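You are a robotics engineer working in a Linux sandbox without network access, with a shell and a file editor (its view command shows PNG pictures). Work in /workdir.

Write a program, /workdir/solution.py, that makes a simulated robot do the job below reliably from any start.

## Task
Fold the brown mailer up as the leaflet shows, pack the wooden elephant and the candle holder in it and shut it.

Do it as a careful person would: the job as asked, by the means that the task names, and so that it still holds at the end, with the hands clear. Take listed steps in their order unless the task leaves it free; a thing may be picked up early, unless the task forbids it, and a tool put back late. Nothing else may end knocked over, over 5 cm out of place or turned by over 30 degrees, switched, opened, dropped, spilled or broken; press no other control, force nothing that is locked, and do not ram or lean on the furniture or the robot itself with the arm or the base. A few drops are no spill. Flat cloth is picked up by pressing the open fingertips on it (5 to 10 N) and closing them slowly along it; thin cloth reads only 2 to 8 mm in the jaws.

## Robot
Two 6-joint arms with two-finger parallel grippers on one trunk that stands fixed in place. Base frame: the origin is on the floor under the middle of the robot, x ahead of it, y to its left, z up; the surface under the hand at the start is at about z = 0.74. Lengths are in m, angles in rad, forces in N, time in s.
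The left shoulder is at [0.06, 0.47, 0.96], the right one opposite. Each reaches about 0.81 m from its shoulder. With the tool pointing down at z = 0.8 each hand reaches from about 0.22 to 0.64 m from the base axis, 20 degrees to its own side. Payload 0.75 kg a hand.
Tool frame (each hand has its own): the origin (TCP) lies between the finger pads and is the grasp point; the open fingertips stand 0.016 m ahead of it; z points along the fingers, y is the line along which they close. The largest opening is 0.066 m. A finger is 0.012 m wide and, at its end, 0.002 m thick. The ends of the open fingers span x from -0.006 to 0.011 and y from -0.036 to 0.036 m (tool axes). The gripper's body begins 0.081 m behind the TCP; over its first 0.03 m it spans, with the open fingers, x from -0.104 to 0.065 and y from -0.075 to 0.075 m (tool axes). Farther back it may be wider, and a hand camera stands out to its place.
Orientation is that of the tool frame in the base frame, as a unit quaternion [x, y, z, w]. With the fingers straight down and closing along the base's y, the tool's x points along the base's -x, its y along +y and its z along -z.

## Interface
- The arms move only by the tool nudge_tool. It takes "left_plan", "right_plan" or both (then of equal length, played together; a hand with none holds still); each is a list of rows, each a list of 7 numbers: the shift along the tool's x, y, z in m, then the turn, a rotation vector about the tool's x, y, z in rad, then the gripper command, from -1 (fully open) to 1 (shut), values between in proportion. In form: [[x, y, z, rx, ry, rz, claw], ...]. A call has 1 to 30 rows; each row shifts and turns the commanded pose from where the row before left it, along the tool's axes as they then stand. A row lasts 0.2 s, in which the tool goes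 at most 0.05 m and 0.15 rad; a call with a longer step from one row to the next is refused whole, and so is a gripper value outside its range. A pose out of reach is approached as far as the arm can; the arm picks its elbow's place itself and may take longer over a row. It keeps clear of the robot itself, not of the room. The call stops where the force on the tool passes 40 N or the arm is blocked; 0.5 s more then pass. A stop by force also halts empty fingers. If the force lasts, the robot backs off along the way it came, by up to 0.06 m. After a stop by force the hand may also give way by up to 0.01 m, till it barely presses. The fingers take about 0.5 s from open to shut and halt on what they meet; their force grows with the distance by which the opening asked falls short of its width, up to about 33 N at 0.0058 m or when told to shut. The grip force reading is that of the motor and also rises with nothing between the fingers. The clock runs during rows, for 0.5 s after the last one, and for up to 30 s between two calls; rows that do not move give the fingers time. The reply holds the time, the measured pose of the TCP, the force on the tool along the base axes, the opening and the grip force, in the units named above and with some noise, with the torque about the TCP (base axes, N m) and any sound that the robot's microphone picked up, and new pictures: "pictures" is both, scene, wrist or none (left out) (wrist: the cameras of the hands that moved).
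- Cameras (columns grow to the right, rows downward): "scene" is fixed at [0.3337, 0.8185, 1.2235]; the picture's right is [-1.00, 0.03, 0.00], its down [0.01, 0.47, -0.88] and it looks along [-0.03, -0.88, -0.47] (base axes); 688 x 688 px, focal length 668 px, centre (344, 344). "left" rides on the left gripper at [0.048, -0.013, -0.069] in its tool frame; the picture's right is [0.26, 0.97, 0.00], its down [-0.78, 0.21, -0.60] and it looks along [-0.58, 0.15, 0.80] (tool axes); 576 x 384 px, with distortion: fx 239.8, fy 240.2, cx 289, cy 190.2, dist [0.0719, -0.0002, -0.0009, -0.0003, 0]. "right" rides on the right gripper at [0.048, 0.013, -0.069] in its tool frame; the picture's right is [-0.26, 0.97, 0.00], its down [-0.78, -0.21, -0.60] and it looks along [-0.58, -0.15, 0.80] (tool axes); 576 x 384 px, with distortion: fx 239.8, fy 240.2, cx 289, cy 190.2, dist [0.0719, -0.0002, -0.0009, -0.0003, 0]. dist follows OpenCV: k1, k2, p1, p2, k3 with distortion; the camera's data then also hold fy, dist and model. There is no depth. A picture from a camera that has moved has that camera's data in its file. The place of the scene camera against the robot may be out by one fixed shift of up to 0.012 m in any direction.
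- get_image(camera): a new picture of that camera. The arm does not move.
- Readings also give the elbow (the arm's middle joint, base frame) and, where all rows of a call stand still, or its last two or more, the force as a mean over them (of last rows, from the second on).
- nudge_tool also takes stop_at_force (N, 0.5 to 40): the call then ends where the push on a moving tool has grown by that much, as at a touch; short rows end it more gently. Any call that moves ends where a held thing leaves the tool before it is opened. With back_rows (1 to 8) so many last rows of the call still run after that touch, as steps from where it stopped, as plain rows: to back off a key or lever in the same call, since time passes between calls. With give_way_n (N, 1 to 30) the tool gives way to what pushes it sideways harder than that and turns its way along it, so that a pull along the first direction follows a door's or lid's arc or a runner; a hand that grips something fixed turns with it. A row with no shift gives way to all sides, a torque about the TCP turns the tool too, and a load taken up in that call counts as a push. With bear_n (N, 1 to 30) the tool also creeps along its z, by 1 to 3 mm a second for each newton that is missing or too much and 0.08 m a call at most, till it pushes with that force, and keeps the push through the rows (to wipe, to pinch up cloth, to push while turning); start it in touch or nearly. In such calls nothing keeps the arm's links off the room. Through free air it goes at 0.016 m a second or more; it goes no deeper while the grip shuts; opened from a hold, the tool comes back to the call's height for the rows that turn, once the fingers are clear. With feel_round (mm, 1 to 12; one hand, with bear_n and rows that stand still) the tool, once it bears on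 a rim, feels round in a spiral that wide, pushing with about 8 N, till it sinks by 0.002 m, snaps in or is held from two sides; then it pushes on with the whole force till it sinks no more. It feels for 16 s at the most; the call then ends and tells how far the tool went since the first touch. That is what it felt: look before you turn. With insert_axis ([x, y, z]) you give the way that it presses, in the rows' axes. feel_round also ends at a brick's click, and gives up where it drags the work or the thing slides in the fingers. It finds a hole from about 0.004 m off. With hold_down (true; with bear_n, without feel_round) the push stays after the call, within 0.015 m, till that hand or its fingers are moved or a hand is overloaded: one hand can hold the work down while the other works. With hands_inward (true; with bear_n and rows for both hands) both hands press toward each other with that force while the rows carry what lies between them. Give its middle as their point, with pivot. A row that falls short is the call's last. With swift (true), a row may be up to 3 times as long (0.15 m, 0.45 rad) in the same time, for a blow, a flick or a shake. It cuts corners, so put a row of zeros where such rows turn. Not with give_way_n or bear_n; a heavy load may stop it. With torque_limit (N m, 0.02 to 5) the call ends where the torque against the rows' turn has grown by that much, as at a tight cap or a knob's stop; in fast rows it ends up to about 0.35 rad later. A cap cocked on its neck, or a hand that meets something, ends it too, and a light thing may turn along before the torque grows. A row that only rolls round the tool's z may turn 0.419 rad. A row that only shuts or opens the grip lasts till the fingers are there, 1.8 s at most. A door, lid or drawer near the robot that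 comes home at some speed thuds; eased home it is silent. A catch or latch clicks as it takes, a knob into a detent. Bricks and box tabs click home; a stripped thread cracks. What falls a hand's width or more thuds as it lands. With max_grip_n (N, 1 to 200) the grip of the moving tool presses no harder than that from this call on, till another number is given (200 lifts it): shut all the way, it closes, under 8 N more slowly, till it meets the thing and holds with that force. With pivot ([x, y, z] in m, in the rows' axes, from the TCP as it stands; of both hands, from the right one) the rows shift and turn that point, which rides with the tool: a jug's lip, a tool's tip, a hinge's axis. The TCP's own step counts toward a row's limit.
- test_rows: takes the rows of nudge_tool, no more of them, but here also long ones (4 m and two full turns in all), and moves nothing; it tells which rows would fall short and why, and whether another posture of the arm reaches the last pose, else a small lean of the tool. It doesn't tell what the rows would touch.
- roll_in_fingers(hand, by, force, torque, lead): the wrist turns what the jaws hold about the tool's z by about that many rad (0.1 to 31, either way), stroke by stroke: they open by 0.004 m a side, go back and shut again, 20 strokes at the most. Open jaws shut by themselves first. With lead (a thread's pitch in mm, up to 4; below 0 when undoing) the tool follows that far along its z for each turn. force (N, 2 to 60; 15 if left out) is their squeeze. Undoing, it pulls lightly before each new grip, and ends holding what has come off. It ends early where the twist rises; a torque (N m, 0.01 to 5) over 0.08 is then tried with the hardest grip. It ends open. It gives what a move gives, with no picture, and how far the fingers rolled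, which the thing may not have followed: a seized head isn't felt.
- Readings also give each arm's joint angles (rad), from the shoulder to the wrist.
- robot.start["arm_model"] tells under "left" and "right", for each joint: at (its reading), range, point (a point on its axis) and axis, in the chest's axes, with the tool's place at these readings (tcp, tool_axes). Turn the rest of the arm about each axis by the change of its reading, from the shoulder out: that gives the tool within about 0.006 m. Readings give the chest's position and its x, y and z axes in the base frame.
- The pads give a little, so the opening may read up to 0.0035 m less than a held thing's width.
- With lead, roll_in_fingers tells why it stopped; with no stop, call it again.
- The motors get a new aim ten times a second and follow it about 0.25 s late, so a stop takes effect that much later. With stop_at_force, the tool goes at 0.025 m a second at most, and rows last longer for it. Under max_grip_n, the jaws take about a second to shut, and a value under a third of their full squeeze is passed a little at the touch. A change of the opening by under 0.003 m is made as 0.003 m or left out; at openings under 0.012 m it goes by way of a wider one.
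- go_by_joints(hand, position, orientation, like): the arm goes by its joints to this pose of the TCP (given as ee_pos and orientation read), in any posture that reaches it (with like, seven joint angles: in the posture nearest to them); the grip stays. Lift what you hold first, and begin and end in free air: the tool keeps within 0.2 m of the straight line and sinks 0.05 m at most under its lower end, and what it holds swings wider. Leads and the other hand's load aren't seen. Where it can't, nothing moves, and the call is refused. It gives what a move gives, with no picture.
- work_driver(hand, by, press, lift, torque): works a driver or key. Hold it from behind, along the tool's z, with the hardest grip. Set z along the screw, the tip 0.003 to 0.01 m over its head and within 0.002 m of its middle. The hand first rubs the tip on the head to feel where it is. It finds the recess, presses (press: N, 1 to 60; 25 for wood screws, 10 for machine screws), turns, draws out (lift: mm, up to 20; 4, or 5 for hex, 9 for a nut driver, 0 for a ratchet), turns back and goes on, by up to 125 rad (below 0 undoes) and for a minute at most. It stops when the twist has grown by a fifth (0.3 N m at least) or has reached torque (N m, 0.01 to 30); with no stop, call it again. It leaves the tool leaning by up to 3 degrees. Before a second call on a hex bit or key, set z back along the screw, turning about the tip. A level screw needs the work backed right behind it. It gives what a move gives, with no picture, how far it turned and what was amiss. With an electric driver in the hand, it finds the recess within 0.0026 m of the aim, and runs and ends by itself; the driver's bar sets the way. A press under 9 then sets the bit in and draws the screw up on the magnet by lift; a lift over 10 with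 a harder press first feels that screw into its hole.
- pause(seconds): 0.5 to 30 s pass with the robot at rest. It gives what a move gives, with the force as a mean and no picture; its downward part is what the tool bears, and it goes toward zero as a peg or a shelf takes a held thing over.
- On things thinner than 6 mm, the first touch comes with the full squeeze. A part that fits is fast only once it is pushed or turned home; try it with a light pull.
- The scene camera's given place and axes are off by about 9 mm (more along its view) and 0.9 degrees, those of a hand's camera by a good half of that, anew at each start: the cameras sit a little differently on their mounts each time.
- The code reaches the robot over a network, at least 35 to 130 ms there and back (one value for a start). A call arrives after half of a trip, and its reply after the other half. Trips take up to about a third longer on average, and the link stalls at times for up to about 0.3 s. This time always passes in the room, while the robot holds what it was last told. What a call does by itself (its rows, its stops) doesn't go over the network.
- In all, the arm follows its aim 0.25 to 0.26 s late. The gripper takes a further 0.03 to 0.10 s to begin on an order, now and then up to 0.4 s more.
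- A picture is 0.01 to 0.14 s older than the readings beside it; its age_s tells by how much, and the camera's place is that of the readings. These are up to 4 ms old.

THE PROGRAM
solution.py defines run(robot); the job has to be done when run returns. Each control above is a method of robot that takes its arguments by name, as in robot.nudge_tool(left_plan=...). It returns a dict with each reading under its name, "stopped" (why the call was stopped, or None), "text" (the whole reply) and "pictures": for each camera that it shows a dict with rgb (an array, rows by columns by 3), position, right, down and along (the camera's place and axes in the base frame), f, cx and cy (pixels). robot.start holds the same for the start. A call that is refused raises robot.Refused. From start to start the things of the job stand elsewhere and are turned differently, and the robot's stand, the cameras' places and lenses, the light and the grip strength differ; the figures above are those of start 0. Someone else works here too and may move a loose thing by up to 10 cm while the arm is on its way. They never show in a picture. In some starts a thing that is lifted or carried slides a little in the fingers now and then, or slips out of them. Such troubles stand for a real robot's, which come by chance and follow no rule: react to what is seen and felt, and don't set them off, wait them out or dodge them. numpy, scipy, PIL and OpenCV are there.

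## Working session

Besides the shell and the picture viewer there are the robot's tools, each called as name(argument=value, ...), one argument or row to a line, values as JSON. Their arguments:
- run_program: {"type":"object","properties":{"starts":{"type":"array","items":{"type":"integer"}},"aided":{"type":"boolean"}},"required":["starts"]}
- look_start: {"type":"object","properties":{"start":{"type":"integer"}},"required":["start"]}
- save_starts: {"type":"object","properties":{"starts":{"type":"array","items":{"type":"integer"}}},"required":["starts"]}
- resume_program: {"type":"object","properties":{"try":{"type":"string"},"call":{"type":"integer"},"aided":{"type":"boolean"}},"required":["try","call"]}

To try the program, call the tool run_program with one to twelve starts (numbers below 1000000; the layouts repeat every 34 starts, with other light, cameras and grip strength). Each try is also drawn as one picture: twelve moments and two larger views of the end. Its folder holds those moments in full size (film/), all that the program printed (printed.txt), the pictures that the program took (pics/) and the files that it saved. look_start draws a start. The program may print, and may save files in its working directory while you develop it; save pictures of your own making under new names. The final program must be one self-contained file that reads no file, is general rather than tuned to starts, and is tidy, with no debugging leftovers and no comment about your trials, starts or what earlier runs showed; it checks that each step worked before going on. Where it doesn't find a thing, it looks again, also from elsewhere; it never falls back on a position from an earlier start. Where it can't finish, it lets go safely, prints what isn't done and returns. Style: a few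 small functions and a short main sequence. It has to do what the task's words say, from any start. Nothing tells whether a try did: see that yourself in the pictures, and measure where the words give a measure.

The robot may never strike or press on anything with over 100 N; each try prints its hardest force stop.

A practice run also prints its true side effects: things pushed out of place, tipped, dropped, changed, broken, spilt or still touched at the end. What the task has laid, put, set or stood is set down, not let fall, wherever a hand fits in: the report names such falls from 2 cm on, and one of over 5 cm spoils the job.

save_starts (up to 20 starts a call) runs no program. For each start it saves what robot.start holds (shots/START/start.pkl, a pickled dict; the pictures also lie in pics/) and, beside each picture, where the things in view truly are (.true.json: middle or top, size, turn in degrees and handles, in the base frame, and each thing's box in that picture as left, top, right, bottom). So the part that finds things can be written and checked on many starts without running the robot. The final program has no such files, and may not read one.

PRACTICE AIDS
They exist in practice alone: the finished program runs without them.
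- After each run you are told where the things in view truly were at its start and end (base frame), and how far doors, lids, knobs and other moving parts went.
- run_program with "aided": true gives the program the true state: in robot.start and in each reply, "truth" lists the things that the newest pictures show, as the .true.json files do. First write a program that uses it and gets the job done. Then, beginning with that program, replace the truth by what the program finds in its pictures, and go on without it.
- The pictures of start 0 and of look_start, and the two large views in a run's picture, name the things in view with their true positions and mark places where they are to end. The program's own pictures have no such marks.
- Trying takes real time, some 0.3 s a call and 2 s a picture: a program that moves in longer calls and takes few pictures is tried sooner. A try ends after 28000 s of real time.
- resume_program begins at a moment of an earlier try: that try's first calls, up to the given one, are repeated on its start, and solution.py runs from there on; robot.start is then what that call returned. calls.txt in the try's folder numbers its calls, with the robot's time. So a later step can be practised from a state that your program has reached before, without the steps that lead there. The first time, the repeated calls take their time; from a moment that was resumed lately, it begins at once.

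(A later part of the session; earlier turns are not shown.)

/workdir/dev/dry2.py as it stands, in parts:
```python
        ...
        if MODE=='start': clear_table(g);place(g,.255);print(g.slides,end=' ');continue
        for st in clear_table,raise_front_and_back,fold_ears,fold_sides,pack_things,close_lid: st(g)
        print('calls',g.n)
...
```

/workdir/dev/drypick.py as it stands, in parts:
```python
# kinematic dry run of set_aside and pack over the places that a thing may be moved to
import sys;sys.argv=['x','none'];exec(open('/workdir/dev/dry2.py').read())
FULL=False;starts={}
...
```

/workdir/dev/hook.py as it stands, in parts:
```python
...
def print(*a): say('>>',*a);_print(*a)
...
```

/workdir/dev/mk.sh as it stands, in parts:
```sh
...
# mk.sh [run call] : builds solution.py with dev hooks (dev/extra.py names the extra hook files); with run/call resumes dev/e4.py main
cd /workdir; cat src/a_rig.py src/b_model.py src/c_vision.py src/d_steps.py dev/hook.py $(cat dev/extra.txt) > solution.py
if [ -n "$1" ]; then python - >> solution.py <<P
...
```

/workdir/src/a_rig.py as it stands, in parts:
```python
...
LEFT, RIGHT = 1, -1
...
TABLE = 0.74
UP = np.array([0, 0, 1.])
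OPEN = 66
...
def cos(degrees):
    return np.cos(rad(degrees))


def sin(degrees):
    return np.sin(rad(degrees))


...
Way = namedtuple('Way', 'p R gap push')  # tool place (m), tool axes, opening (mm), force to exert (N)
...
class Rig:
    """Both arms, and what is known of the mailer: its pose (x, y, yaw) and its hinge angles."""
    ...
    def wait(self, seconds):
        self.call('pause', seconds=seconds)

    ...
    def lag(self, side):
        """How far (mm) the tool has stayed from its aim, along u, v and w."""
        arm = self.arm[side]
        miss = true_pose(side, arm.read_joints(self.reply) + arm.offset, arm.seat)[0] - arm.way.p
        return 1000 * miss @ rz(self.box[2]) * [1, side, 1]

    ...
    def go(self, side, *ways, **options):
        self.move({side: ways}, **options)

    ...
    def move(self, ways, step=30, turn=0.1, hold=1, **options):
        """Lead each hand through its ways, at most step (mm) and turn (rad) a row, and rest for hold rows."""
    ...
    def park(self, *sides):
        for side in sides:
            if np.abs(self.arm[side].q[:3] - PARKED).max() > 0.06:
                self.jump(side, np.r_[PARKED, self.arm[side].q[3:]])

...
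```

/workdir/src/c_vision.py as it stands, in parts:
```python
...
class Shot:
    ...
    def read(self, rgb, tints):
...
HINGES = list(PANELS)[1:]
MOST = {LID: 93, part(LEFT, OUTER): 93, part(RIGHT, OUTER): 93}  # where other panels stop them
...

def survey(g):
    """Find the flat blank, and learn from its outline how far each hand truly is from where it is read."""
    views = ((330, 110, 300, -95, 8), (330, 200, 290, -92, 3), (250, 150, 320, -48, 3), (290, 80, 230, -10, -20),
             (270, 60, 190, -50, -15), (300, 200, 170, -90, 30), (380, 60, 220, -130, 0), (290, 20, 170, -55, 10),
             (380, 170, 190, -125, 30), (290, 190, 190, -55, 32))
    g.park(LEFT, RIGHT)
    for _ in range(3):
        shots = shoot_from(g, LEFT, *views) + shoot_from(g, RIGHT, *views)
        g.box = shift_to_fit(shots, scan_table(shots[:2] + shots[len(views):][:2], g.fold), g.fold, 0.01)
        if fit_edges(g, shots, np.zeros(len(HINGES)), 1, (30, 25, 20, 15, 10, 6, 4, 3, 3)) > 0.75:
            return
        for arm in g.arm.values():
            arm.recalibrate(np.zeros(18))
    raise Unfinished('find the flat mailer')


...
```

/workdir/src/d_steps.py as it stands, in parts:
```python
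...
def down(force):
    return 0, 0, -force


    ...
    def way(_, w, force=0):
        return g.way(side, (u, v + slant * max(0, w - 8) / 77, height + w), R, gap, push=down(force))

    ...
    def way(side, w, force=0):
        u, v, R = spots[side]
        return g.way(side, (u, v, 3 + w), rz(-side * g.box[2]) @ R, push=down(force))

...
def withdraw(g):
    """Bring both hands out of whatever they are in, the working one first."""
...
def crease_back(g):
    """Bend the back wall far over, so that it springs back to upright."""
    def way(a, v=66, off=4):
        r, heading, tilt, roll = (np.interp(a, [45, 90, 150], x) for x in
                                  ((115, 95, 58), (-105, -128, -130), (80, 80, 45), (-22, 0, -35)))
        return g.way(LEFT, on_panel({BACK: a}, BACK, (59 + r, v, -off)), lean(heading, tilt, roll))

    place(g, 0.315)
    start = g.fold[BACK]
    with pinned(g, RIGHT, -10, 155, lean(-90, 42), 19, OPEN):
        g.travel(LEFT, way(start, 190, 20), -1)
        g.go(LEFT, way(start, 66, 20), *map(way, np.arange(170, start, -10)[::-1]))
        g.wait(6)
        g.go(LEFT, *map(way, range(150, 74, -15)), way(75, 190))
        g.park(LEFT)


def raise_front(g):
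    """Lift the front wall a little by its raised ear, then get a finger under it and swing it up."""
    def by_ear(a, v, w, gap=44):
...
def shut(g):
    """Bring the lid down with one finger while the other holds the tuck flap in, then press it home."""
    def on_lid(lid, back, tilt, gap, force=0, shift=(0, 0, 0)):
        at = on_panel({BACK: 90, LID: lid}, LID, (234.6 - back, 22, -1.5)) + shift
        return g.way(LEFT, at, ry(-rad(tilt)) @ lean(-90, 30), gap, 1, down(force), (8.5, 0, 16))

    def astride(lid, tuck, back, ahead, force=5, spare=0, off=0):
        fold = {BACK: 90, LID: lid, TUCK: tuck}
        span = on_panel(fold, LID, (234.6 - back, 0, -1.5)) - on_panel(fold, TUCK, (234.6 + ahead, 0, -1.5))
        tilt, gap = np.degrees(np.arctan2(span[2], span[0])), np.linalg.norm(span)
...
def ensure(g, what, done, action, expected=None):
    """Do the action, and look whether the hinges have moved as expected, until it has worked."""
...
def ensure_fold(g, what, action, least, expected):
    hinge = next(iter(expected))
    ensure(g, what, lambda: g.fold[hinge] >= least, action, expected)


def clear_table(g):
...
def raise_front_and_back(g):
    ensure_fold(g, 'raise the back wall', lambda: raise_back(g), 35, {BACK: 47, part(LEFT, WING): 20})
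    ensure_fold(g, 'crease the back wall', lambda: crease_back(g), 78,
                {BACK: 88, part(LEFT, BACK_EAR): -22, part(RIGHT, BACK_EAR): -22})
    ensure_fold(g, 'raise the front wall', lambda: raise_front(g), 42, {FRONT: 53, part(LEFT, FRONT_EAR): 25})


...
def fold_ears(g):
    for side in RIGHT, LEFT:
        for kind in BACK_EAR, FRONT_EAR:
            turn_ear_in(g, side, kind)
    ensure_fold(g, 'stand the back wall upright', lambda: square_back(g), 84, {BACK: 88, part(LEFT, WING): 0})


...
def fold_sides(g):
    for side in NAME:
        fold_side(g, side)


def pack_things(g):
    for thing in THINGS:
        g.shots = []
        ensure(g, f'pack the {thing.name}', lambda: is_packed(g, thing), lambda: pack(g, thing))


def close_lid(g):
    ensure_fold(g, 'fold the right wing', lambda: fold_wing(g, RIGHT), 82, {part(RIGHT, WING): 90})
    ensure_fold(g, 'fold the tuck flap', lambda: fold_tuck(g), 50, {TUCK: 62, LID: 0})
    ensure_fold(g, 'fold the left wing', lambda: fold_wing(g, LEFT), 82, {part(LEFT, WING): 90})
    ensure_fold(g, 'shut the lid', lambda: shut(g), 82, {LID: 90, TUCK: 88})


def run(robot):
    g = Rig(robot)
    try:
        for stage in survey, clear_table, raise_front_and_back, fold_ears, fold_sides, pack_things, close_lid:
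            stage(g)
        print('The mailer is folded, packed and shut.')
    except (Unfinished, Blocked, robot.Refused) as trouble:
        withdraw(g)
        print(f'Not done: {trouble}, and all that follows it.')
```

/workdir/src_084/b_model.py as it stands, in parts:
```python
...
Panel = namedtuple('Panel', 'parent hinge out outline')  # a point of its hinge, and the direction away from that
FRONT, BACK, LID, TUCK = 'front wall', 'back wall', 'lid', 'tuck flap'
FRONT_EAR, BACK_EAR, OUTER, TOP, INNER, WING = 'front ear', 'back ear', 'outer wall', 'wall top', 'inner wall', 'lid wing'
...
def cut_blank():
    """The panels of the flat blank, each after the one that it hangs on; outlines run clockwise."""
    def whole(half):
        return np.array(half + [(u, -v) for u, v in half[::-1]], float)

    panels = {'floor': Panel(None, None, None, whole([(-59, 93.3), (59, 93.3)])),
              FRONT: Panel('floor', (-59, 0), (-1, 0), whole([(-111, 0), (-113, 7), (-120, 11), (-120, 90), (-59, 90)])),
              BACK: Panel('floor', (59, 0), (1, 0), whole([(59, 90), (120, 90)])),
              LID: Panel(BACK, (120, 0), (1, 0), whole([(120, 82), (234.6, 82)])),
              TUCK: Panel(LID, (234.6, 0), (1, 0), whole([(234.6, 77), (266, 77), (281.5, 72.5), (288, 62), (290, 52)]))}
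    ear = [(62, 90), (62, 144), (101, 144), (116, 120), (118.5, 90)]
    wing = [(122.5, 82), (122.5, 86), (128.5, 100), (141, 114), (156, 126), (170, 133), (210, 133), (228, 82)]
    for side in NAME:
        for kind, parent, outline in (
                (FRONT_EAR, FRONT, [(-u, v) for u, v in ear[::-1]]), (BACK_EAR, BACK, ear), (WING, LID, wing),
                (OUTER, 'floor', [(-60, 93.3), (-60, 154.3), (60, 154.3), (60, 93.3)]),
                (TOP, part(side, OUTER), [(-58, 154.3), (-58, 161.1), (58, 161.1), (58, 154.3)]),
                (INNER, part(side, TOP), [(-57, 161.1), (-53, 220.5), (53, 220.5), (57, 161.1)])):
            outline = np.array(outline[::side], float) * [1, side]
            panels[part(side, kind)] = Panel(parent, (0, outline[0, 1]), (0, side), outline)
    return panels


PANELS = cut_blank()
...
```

```bash
cd /workdir; python - <<'P'
s=open('src/d_steps.py').read()
s=s.replace('''    """Bring the lid down with one finger while the other holds the tuck flap in, then press it home."""''','''    """Bring the lid down with one finger while the other holds the tuck flap in; tells if it was felt to go home."""''')
s=s.replace('''    g.wait(6)
    g.go(LEFT, on_lid(90, 44, 10, OPEN), on_lid(90, 44, 10, OPEN, shift=70 * UP))
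    g.park(LEFT)
    g.wait(3)
''','''    g.wait(6)
    home = g.lag(LEFT)[2] < 2
    g.go(LEFT, on_lid(90, 44, 10, OPEN), on_lid(90, 44, 10, OPEN, shift=70 * UP))
    g.park(LEFT)
    g.wait(3)
    return home
''')
s=s.replace('''def close_lid(g):
    ensure_fold(g, 'fold the right wing',''','''def fold_lid_flaps(g):
    ensure_fold(g, 'fold the right wing',''')
s=s.replace('''    ensure_fold(g, 'shut the lid', lambda: shut(g), 82, {LID: 90, TUCK: 88})
''','''

def close_lid(g):
    """The lid is shut once it has been felt to go home and is seen to stay down."""
    def press():
        nonlocal home
        home = shut(g)

    home = False
    ensure(g, 'shut the lid', lambda: home and g.fold[LID] > 82, press, {LID: 90, TUCK: 88})
''')
s=s.replace('''        for stage in survey, clear_table, raise_front_and_back, fold_ears, fold_sides, pack_things, close_lid:
            stage(g)
''','''        survey(g)
        clear_table(g)
        raise_front_and_back(g)
        fold_ears(g)
        fold_sides(g)
        pack_things(g)
        fold_lid_flaps(g)
        close_lid(g)
''')
open('src/d_steps.py','w').write(s)
d=open('dev/dry2.py').read()
d=d.replace('pack_things,close_lid','pack_things,fold_lid_flaps,close_lid')
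open('dev/dry2.py','w').write(d)
P
tail -42 src/d_steps.py; python dev/dry2.py full 5 2>&1 | tail -40; cat src/a_rig.py src/b_model.py src/c_vision.py src/d_steps.py > /tmp/final.py; python -m pyflakes /tmp/final.py 2>&1 | head; awk 'length>120' /tmp/final.py | wc -l; awk 'length>125 {print FILENAME": "FNR": "length}' src/*.py
```

```text
def fold_sides(g):
    for side in NAME:
        fold_side(g, side)


def pack_things(g):
    for thing in THINGS:
        g.shots = []
        ensure(g, f'pack the {thing.name}', lambda: is_packed(g, thing), lambda: pack(g, thing))


def fold_lid_flaps(g):
    ensure_fold(g, 'fold the right wing', lambda: fold_wing(g, RIGHT), 82, {part(RIGHT, WING): 90})
    ensure_fold(g, 'fold the tuck flap', lambda: fold_tuck(g), 50, {TUCK: 62, LID: 0})
    ensure_fold(g, 'fold the left wing', lambda: fold_wing(g, LEFT), 82, {part(LEFT, WING): 90})


def close_lid(g):
    """The lid is shut once it has been felt to go home and is seen to stay down."""
    def press():
        nonlocal home
        home = shut(g)

    home = False
    ensure(g, 'shut the lid', lambda: home and g.fold[LID] > 82, press, {LID: 90, TUCK: 88})


def run(robot):
    g = Rig(robot)
    try:
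        survey(g)
        clear_table(g)
        raise_front_and_back(g)
        fold_ears(g)
        fold_sides(g)
        pack_things(g)
        fold_lid_flaps(g)
        close_lid(g)
        print('The mailer is folded, packed and shut.')
    except (Unfinished, Blocked, robot.Refused) as trouble:
        withdraw(g)
        print(f'Not done: {trouble}, and all that follows it.')
calls 546
crease_back 1006 l.limit2+ (10, 5)
crease_back 1008 l.limit5- (11, 5)
crease_back 1009 l.limit5- (11, 5)
prise 954 l.hands (18, 5)
prise 955 r.hands (18, 5)
raise_front 1030 l.limit6+ (3, 5)
raise_front 1032 l.limit6+ (10, 5)
raise_front 1034 l.hands (14, 5)
square_back 1072 l.limit5- (11, 5)
raise_side 1100 l.hands (19, 5)
roll_side 1120 l.hands (13, 5)
roll_side 1122 l.hands (11, 5)
roll_side 1124 l.hands (19, 5)
roll_side 1125 l.hands (19, 5)
roll_side 1126 l.hands (19, 5)
roll_side 1127 l.hands (19, 5)
raise_side 1100 r.hands (19, 5)
roll_side 1120 r.hands (13, 5)
roll_side 1122 r.hands (11, 5)
roll_side 1124 r.hands (19, 5)
roll_side 1125 r.hands (19, 5)
roll_side 1126 r.hands (19, 5)
roll_side 1127 r.hands (19, 5)
python3.13: No module named pyflakes
12
src/c_vision.py: 36: 126
```

```bash
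cd /workdir; python - <<'P'
s=open('src/d_steps.py').read()
i=s.index('def run(robot):')
s=s[:i]+'''STAGES = (('find the mailer', survey),
          ('clear the table', clear_table),
          ('raise the front and back walls', raise_front_and_back),
          ('fold the ears in', fold_ears),
          ('fold the side walls', fold_sides),
          ('pack the things', pack_things),
          ('fold the flaps of the lid', fold_lid_flaps),
          ('shut the lid', close_lid))


def run(robot):
    g = Rig(robot)
    for i, (_, stage) in enumerate(STAGES):
        try:
            stage(g)
        except (Unfinished, Blocked, robot.Refused) as trouble:
            withdraw(g)
            print(f'Stopped ({trouble}). Not done:', '; '.join(what for what, _ in STAGES[i:]))
            return
    print('The mailer is folded, packed and shut.')
'''
open('src/d_steps.py','w').write(s)
P
cat src/a_rig.py src/b_model.py src/c_vision.py src/d_steps.py > /tmp/final.py
python - <<'P'
import ast,re,collections
src=open('/tmp/final.py').read();t=ast.parse(src)
words=collections.Counter(re.findall(r'[A-Za-z_]\w*',src))
for n in ast.walk(t):
    if isinstance(n,(ast.FunctionDef,ast.ClassDef)) and words[n.name]<2: print('unused',n.name)
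    if isinstance(n,ast.Name) and isinstance(n.ctx,ast.Store) and words[n.id]<2: print('unused var',n.id,n.lineno)
    if isinstance(n,ast.alias) and words[(n.asname or n.name)]<2: print('unused import',n.name)
# unused locals / parameters
for f in ast.walk(t):
    if isinstance(f,ast.FunctionDef):
        loads={n.id for n in ast.walk(f) if isinstance(n,ast.Name) and isinstance(n.ctx,ast.Load)}
        for a in f.args.args:
            if a.arg not in loads and a.arg not in('_','self'): print('unused arg',f.name,a.arg)
        for n in ast.walk(f):
            if isinstance(n,ast.Name) and isinstance(n.ctx,ast.Store) and n.id not in loads and n.id!='_': print('unused local',f.name,n.id)
P
awk 'length>120 {print FILENAME": "FNR": "length": "$0}' src/*.py
```

```text
unused local latch pressed
unused local press home
src/a_rig.py: 296: 123:         return Way(np.r_[self.box[:2], TABLE] + frame @ tcp / 1000, frame @ R @ mirror, gap, frame @ np.array(push, float))
src/b_model.py: 7: 122: FRONT_EAR, BACK_EAR, OUTER, TOP, INNER, WING = 'front ear', 'back ear', 'outer wall', 'wall top', 'inner wall', 'lid wing'
src/b_model.py: 20: 121:               FRONT: Panel('floor', (-59, 0), (-1, 0), whole([(-111, 0), (-113, 7), (-120, 11), (-120, 90), (-59, 90)])),
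src/b_model.py: 23: 121:               TUCK: Panel(LID, (234.6, 0), (1, 0), whole([(234.6, 77), (266, 77), (281.5, 72.5), (288, 62), (290, 52)]))}
src/c_vision.py: 13: 122:         self.K = np.array([[lens['f'], 0, lens['cx'] - 0.5], [0, lens.get('fy', lens['f']), lens['cy'] - 0.5], [0, 0, 1]])
src/c_vision.py: 36: 126:         excess = self.red - np.clip(0.025 - 0.058 * self.light, 0.035, 0.085)  # the table, too, is redder in the card's shade
src/c_vision.py: 147: 125:     corners = [np.c_[panel.outline, 0 * panel.outline[:, 0]] @ R.T / 1000 + t for panel, R, t in zip(PANELS.values(), *pose)]
src/c_vision.py: 195: 122:             tries = [a for a in now + np.arange(-span // step, span // step + 1) * step if -45 < a < MOST.get(hinge, 135)]
src/c_vision.py: 201: 121:     """How far (pixels) the edges lie from where the state puts them, weights for that, and its change with the state."""
src/c_vision.py: 260: 124:     flaps = [hinge for hinge in HINGES if hinge not in g.locked and (hinge in expected or not hinge.endswith((TOP, INNER)))]
src/d_steps.py: 11: 125:     g.move({side: [way(side, w) for w in (50, 20, 10, 5, 2)] + [way(side, 0, 2), way(side, 0, 5)] for side in sides}, hold=3)
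src/d_steps.py: 173: 124:         return way(r * cos(a), r * sin(a), 1.5 * min(a / 25, 1) * across - force * np.interp(a, [20, 45], [1, 0.7]) * along)
```

```bash
cd /workdir; python - <<'P'
def sub(f,pairs):
    s=open(f).read()
    for a,b in pairs:
        assert s.count(a)==1,(f,a)
        s=s.replace(a,b)
    open(f,'w').write(s)
sub('src/a_rig.py',[("""        return Way(np.r_[self.box[:2], TABLE] + frame @ tcp / 1000, frame @ R @ mirror, gap, frame @ np.array(push, float))
""","""        origin = np.r_[self.box[:2], TABLE]
        return Way(origin + frame @ tcp / 1000, frame @ R @ mirror, gap, frame @ np.array(push, float))
""")])
sub('src/b_model.py',[("""FRONT_EAR, BACK_EAR, OUTER, TOP, INNER, WING = 'front ear', 'back ear', 'outer wall', 'wall top', 'inner wall', 'lid wing'
""","""FRONT_EAR, BACK_EAR, WING = 'front ear', 'back ear', 'lid wing'
OUTER, TOP, INNER = 'outer wall', 'wall top', 'inner wall'
"""),
("""    panels = {'floor': Panel(None, None, None, whole([(-59, 93.3), (59, 93.3)])),
              FRONT: Panel('floor', (-59, 0), (-1, 0), whole([(-111, 0), (-113, 7), (-120, 11), (-120, 90), (-59, 90)])),
""","""    front = [(-111, 0), (-113, 7), (-120, 11), (-120, 90), (-59, 90)]
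    tuck = [(234.6, 77), (266, 77), (281.5, 72.5), (288, 62), (290, 52)]
    panels = {'floor': Panel(None, None, None, whole([(-59, 93.3), (59, 93.3)])),
              FRONT: Panel('floor', (-59, 0), (-1, 0), whole(front)),
"""),
("whole([(234.6, 77), (266, 77), (281.5, 72.5), (288, 62), (290, 52)]))}","whole(tuck))}")])
sub('src/c_vision.py',[("""        self.K = np.array([[lens['f'], 0, lens['cx'] - 0.5], [0, lens.get('fy', lens['f']), lens['cy'] - 0.5], [0, 0, 1]])
""","""        fx, fy = lens['f'], lens.get('fy', lens['f'])
        self.K = np.array([[fx, 0, lens['cx'] - 0.5], [0, fy, lens['cy'] - 0.5], [0, 0, 1]])
"""),
("  # the table, too, is redder in the card's shade","  # the table, too, is redder in shade"),
("""    corners = [np.c_[panel.outline, 0 * panel.outline[:, 0]] @ R.T / 1000 + t for panel, R, t in zip(PANELS.values(), *pose)]
""","""    corners = [panel.outline @ R.T[:2] / 1000 + t for panel, R, t in zip(PANELS.values(), *pose)]
"""),
("""            tries = [a for a in now + np.arange(-span // step, span // step + 1) * step if -45 < a < MOST.get(hinge, 135)]
""","""            swings = np.arange(-span // step, span // step + 1) * step
            tries = [a for a in now + swings if -45 < a < MOST.get(hinge, 135)]
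"""),
('''"""How far (pixels) the edges lie from where the state puts them, weights for that, and its change with the state."""''','''"""How far (pixels) the edges lie from where the state puts them, with weights, and its change with the state."""'''),
("""    flaps = [hinge for hinge in HINGES if hinge not in g.locked and (hinge in expected or not hinge.endswith((TOP, INNER)))]
""","""    flaps = [hinge for hinge in HINGES
             if hinge not in g.locked and (hinge in expected or not hinge.endswith((TOP, INNER)))]
""")])
sub('src/d_steps.py',[("""    g.move({side: [way(side, w) for w in (50, 20, 10, 5, 2)] + [way(side, 0, 2), way(side, 0, 5)] for side in sides}, hold=3)
""","""    descent = (50, 0), (20, 0), (10, 0), (5, 0), (2, 0), (0, 2), (0, 5)
    g.move({side: [way(side, *at) for at in descent] for side in sides}, hold=3)
"""),
("""        return way(r * cos(a), r * sin(a), 1.5 * min(a / 25, 1) * across - force * np.interp(a, [20, 45], [1, 0.7]) * along)
""","""        push = 1.5 * min(a / 25, 1) * across - force * np.interp(a, [20, 45], [1, 0.7]) * along
        return way(r * cos(a), r * sin(a), push)
""")])
P
awk 'length>120 {print FILENAME": "FNR": "length}' src/*.py; python dev/dry2.py full 5 2>&1 | head -3; cat src/a_rig.py src/b_model.py src/c_vision.py src/d_steps.py > solution.py; python -c "
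import solution" && wc -l solution.py; rm -rf __pycache__; cp -r src src_089
```

```text
calls 546
crease_back 1015 l.limit2+ (10, 5)
crease_back 1017 l.limit5- (11, 5)
1463 solution.py
```

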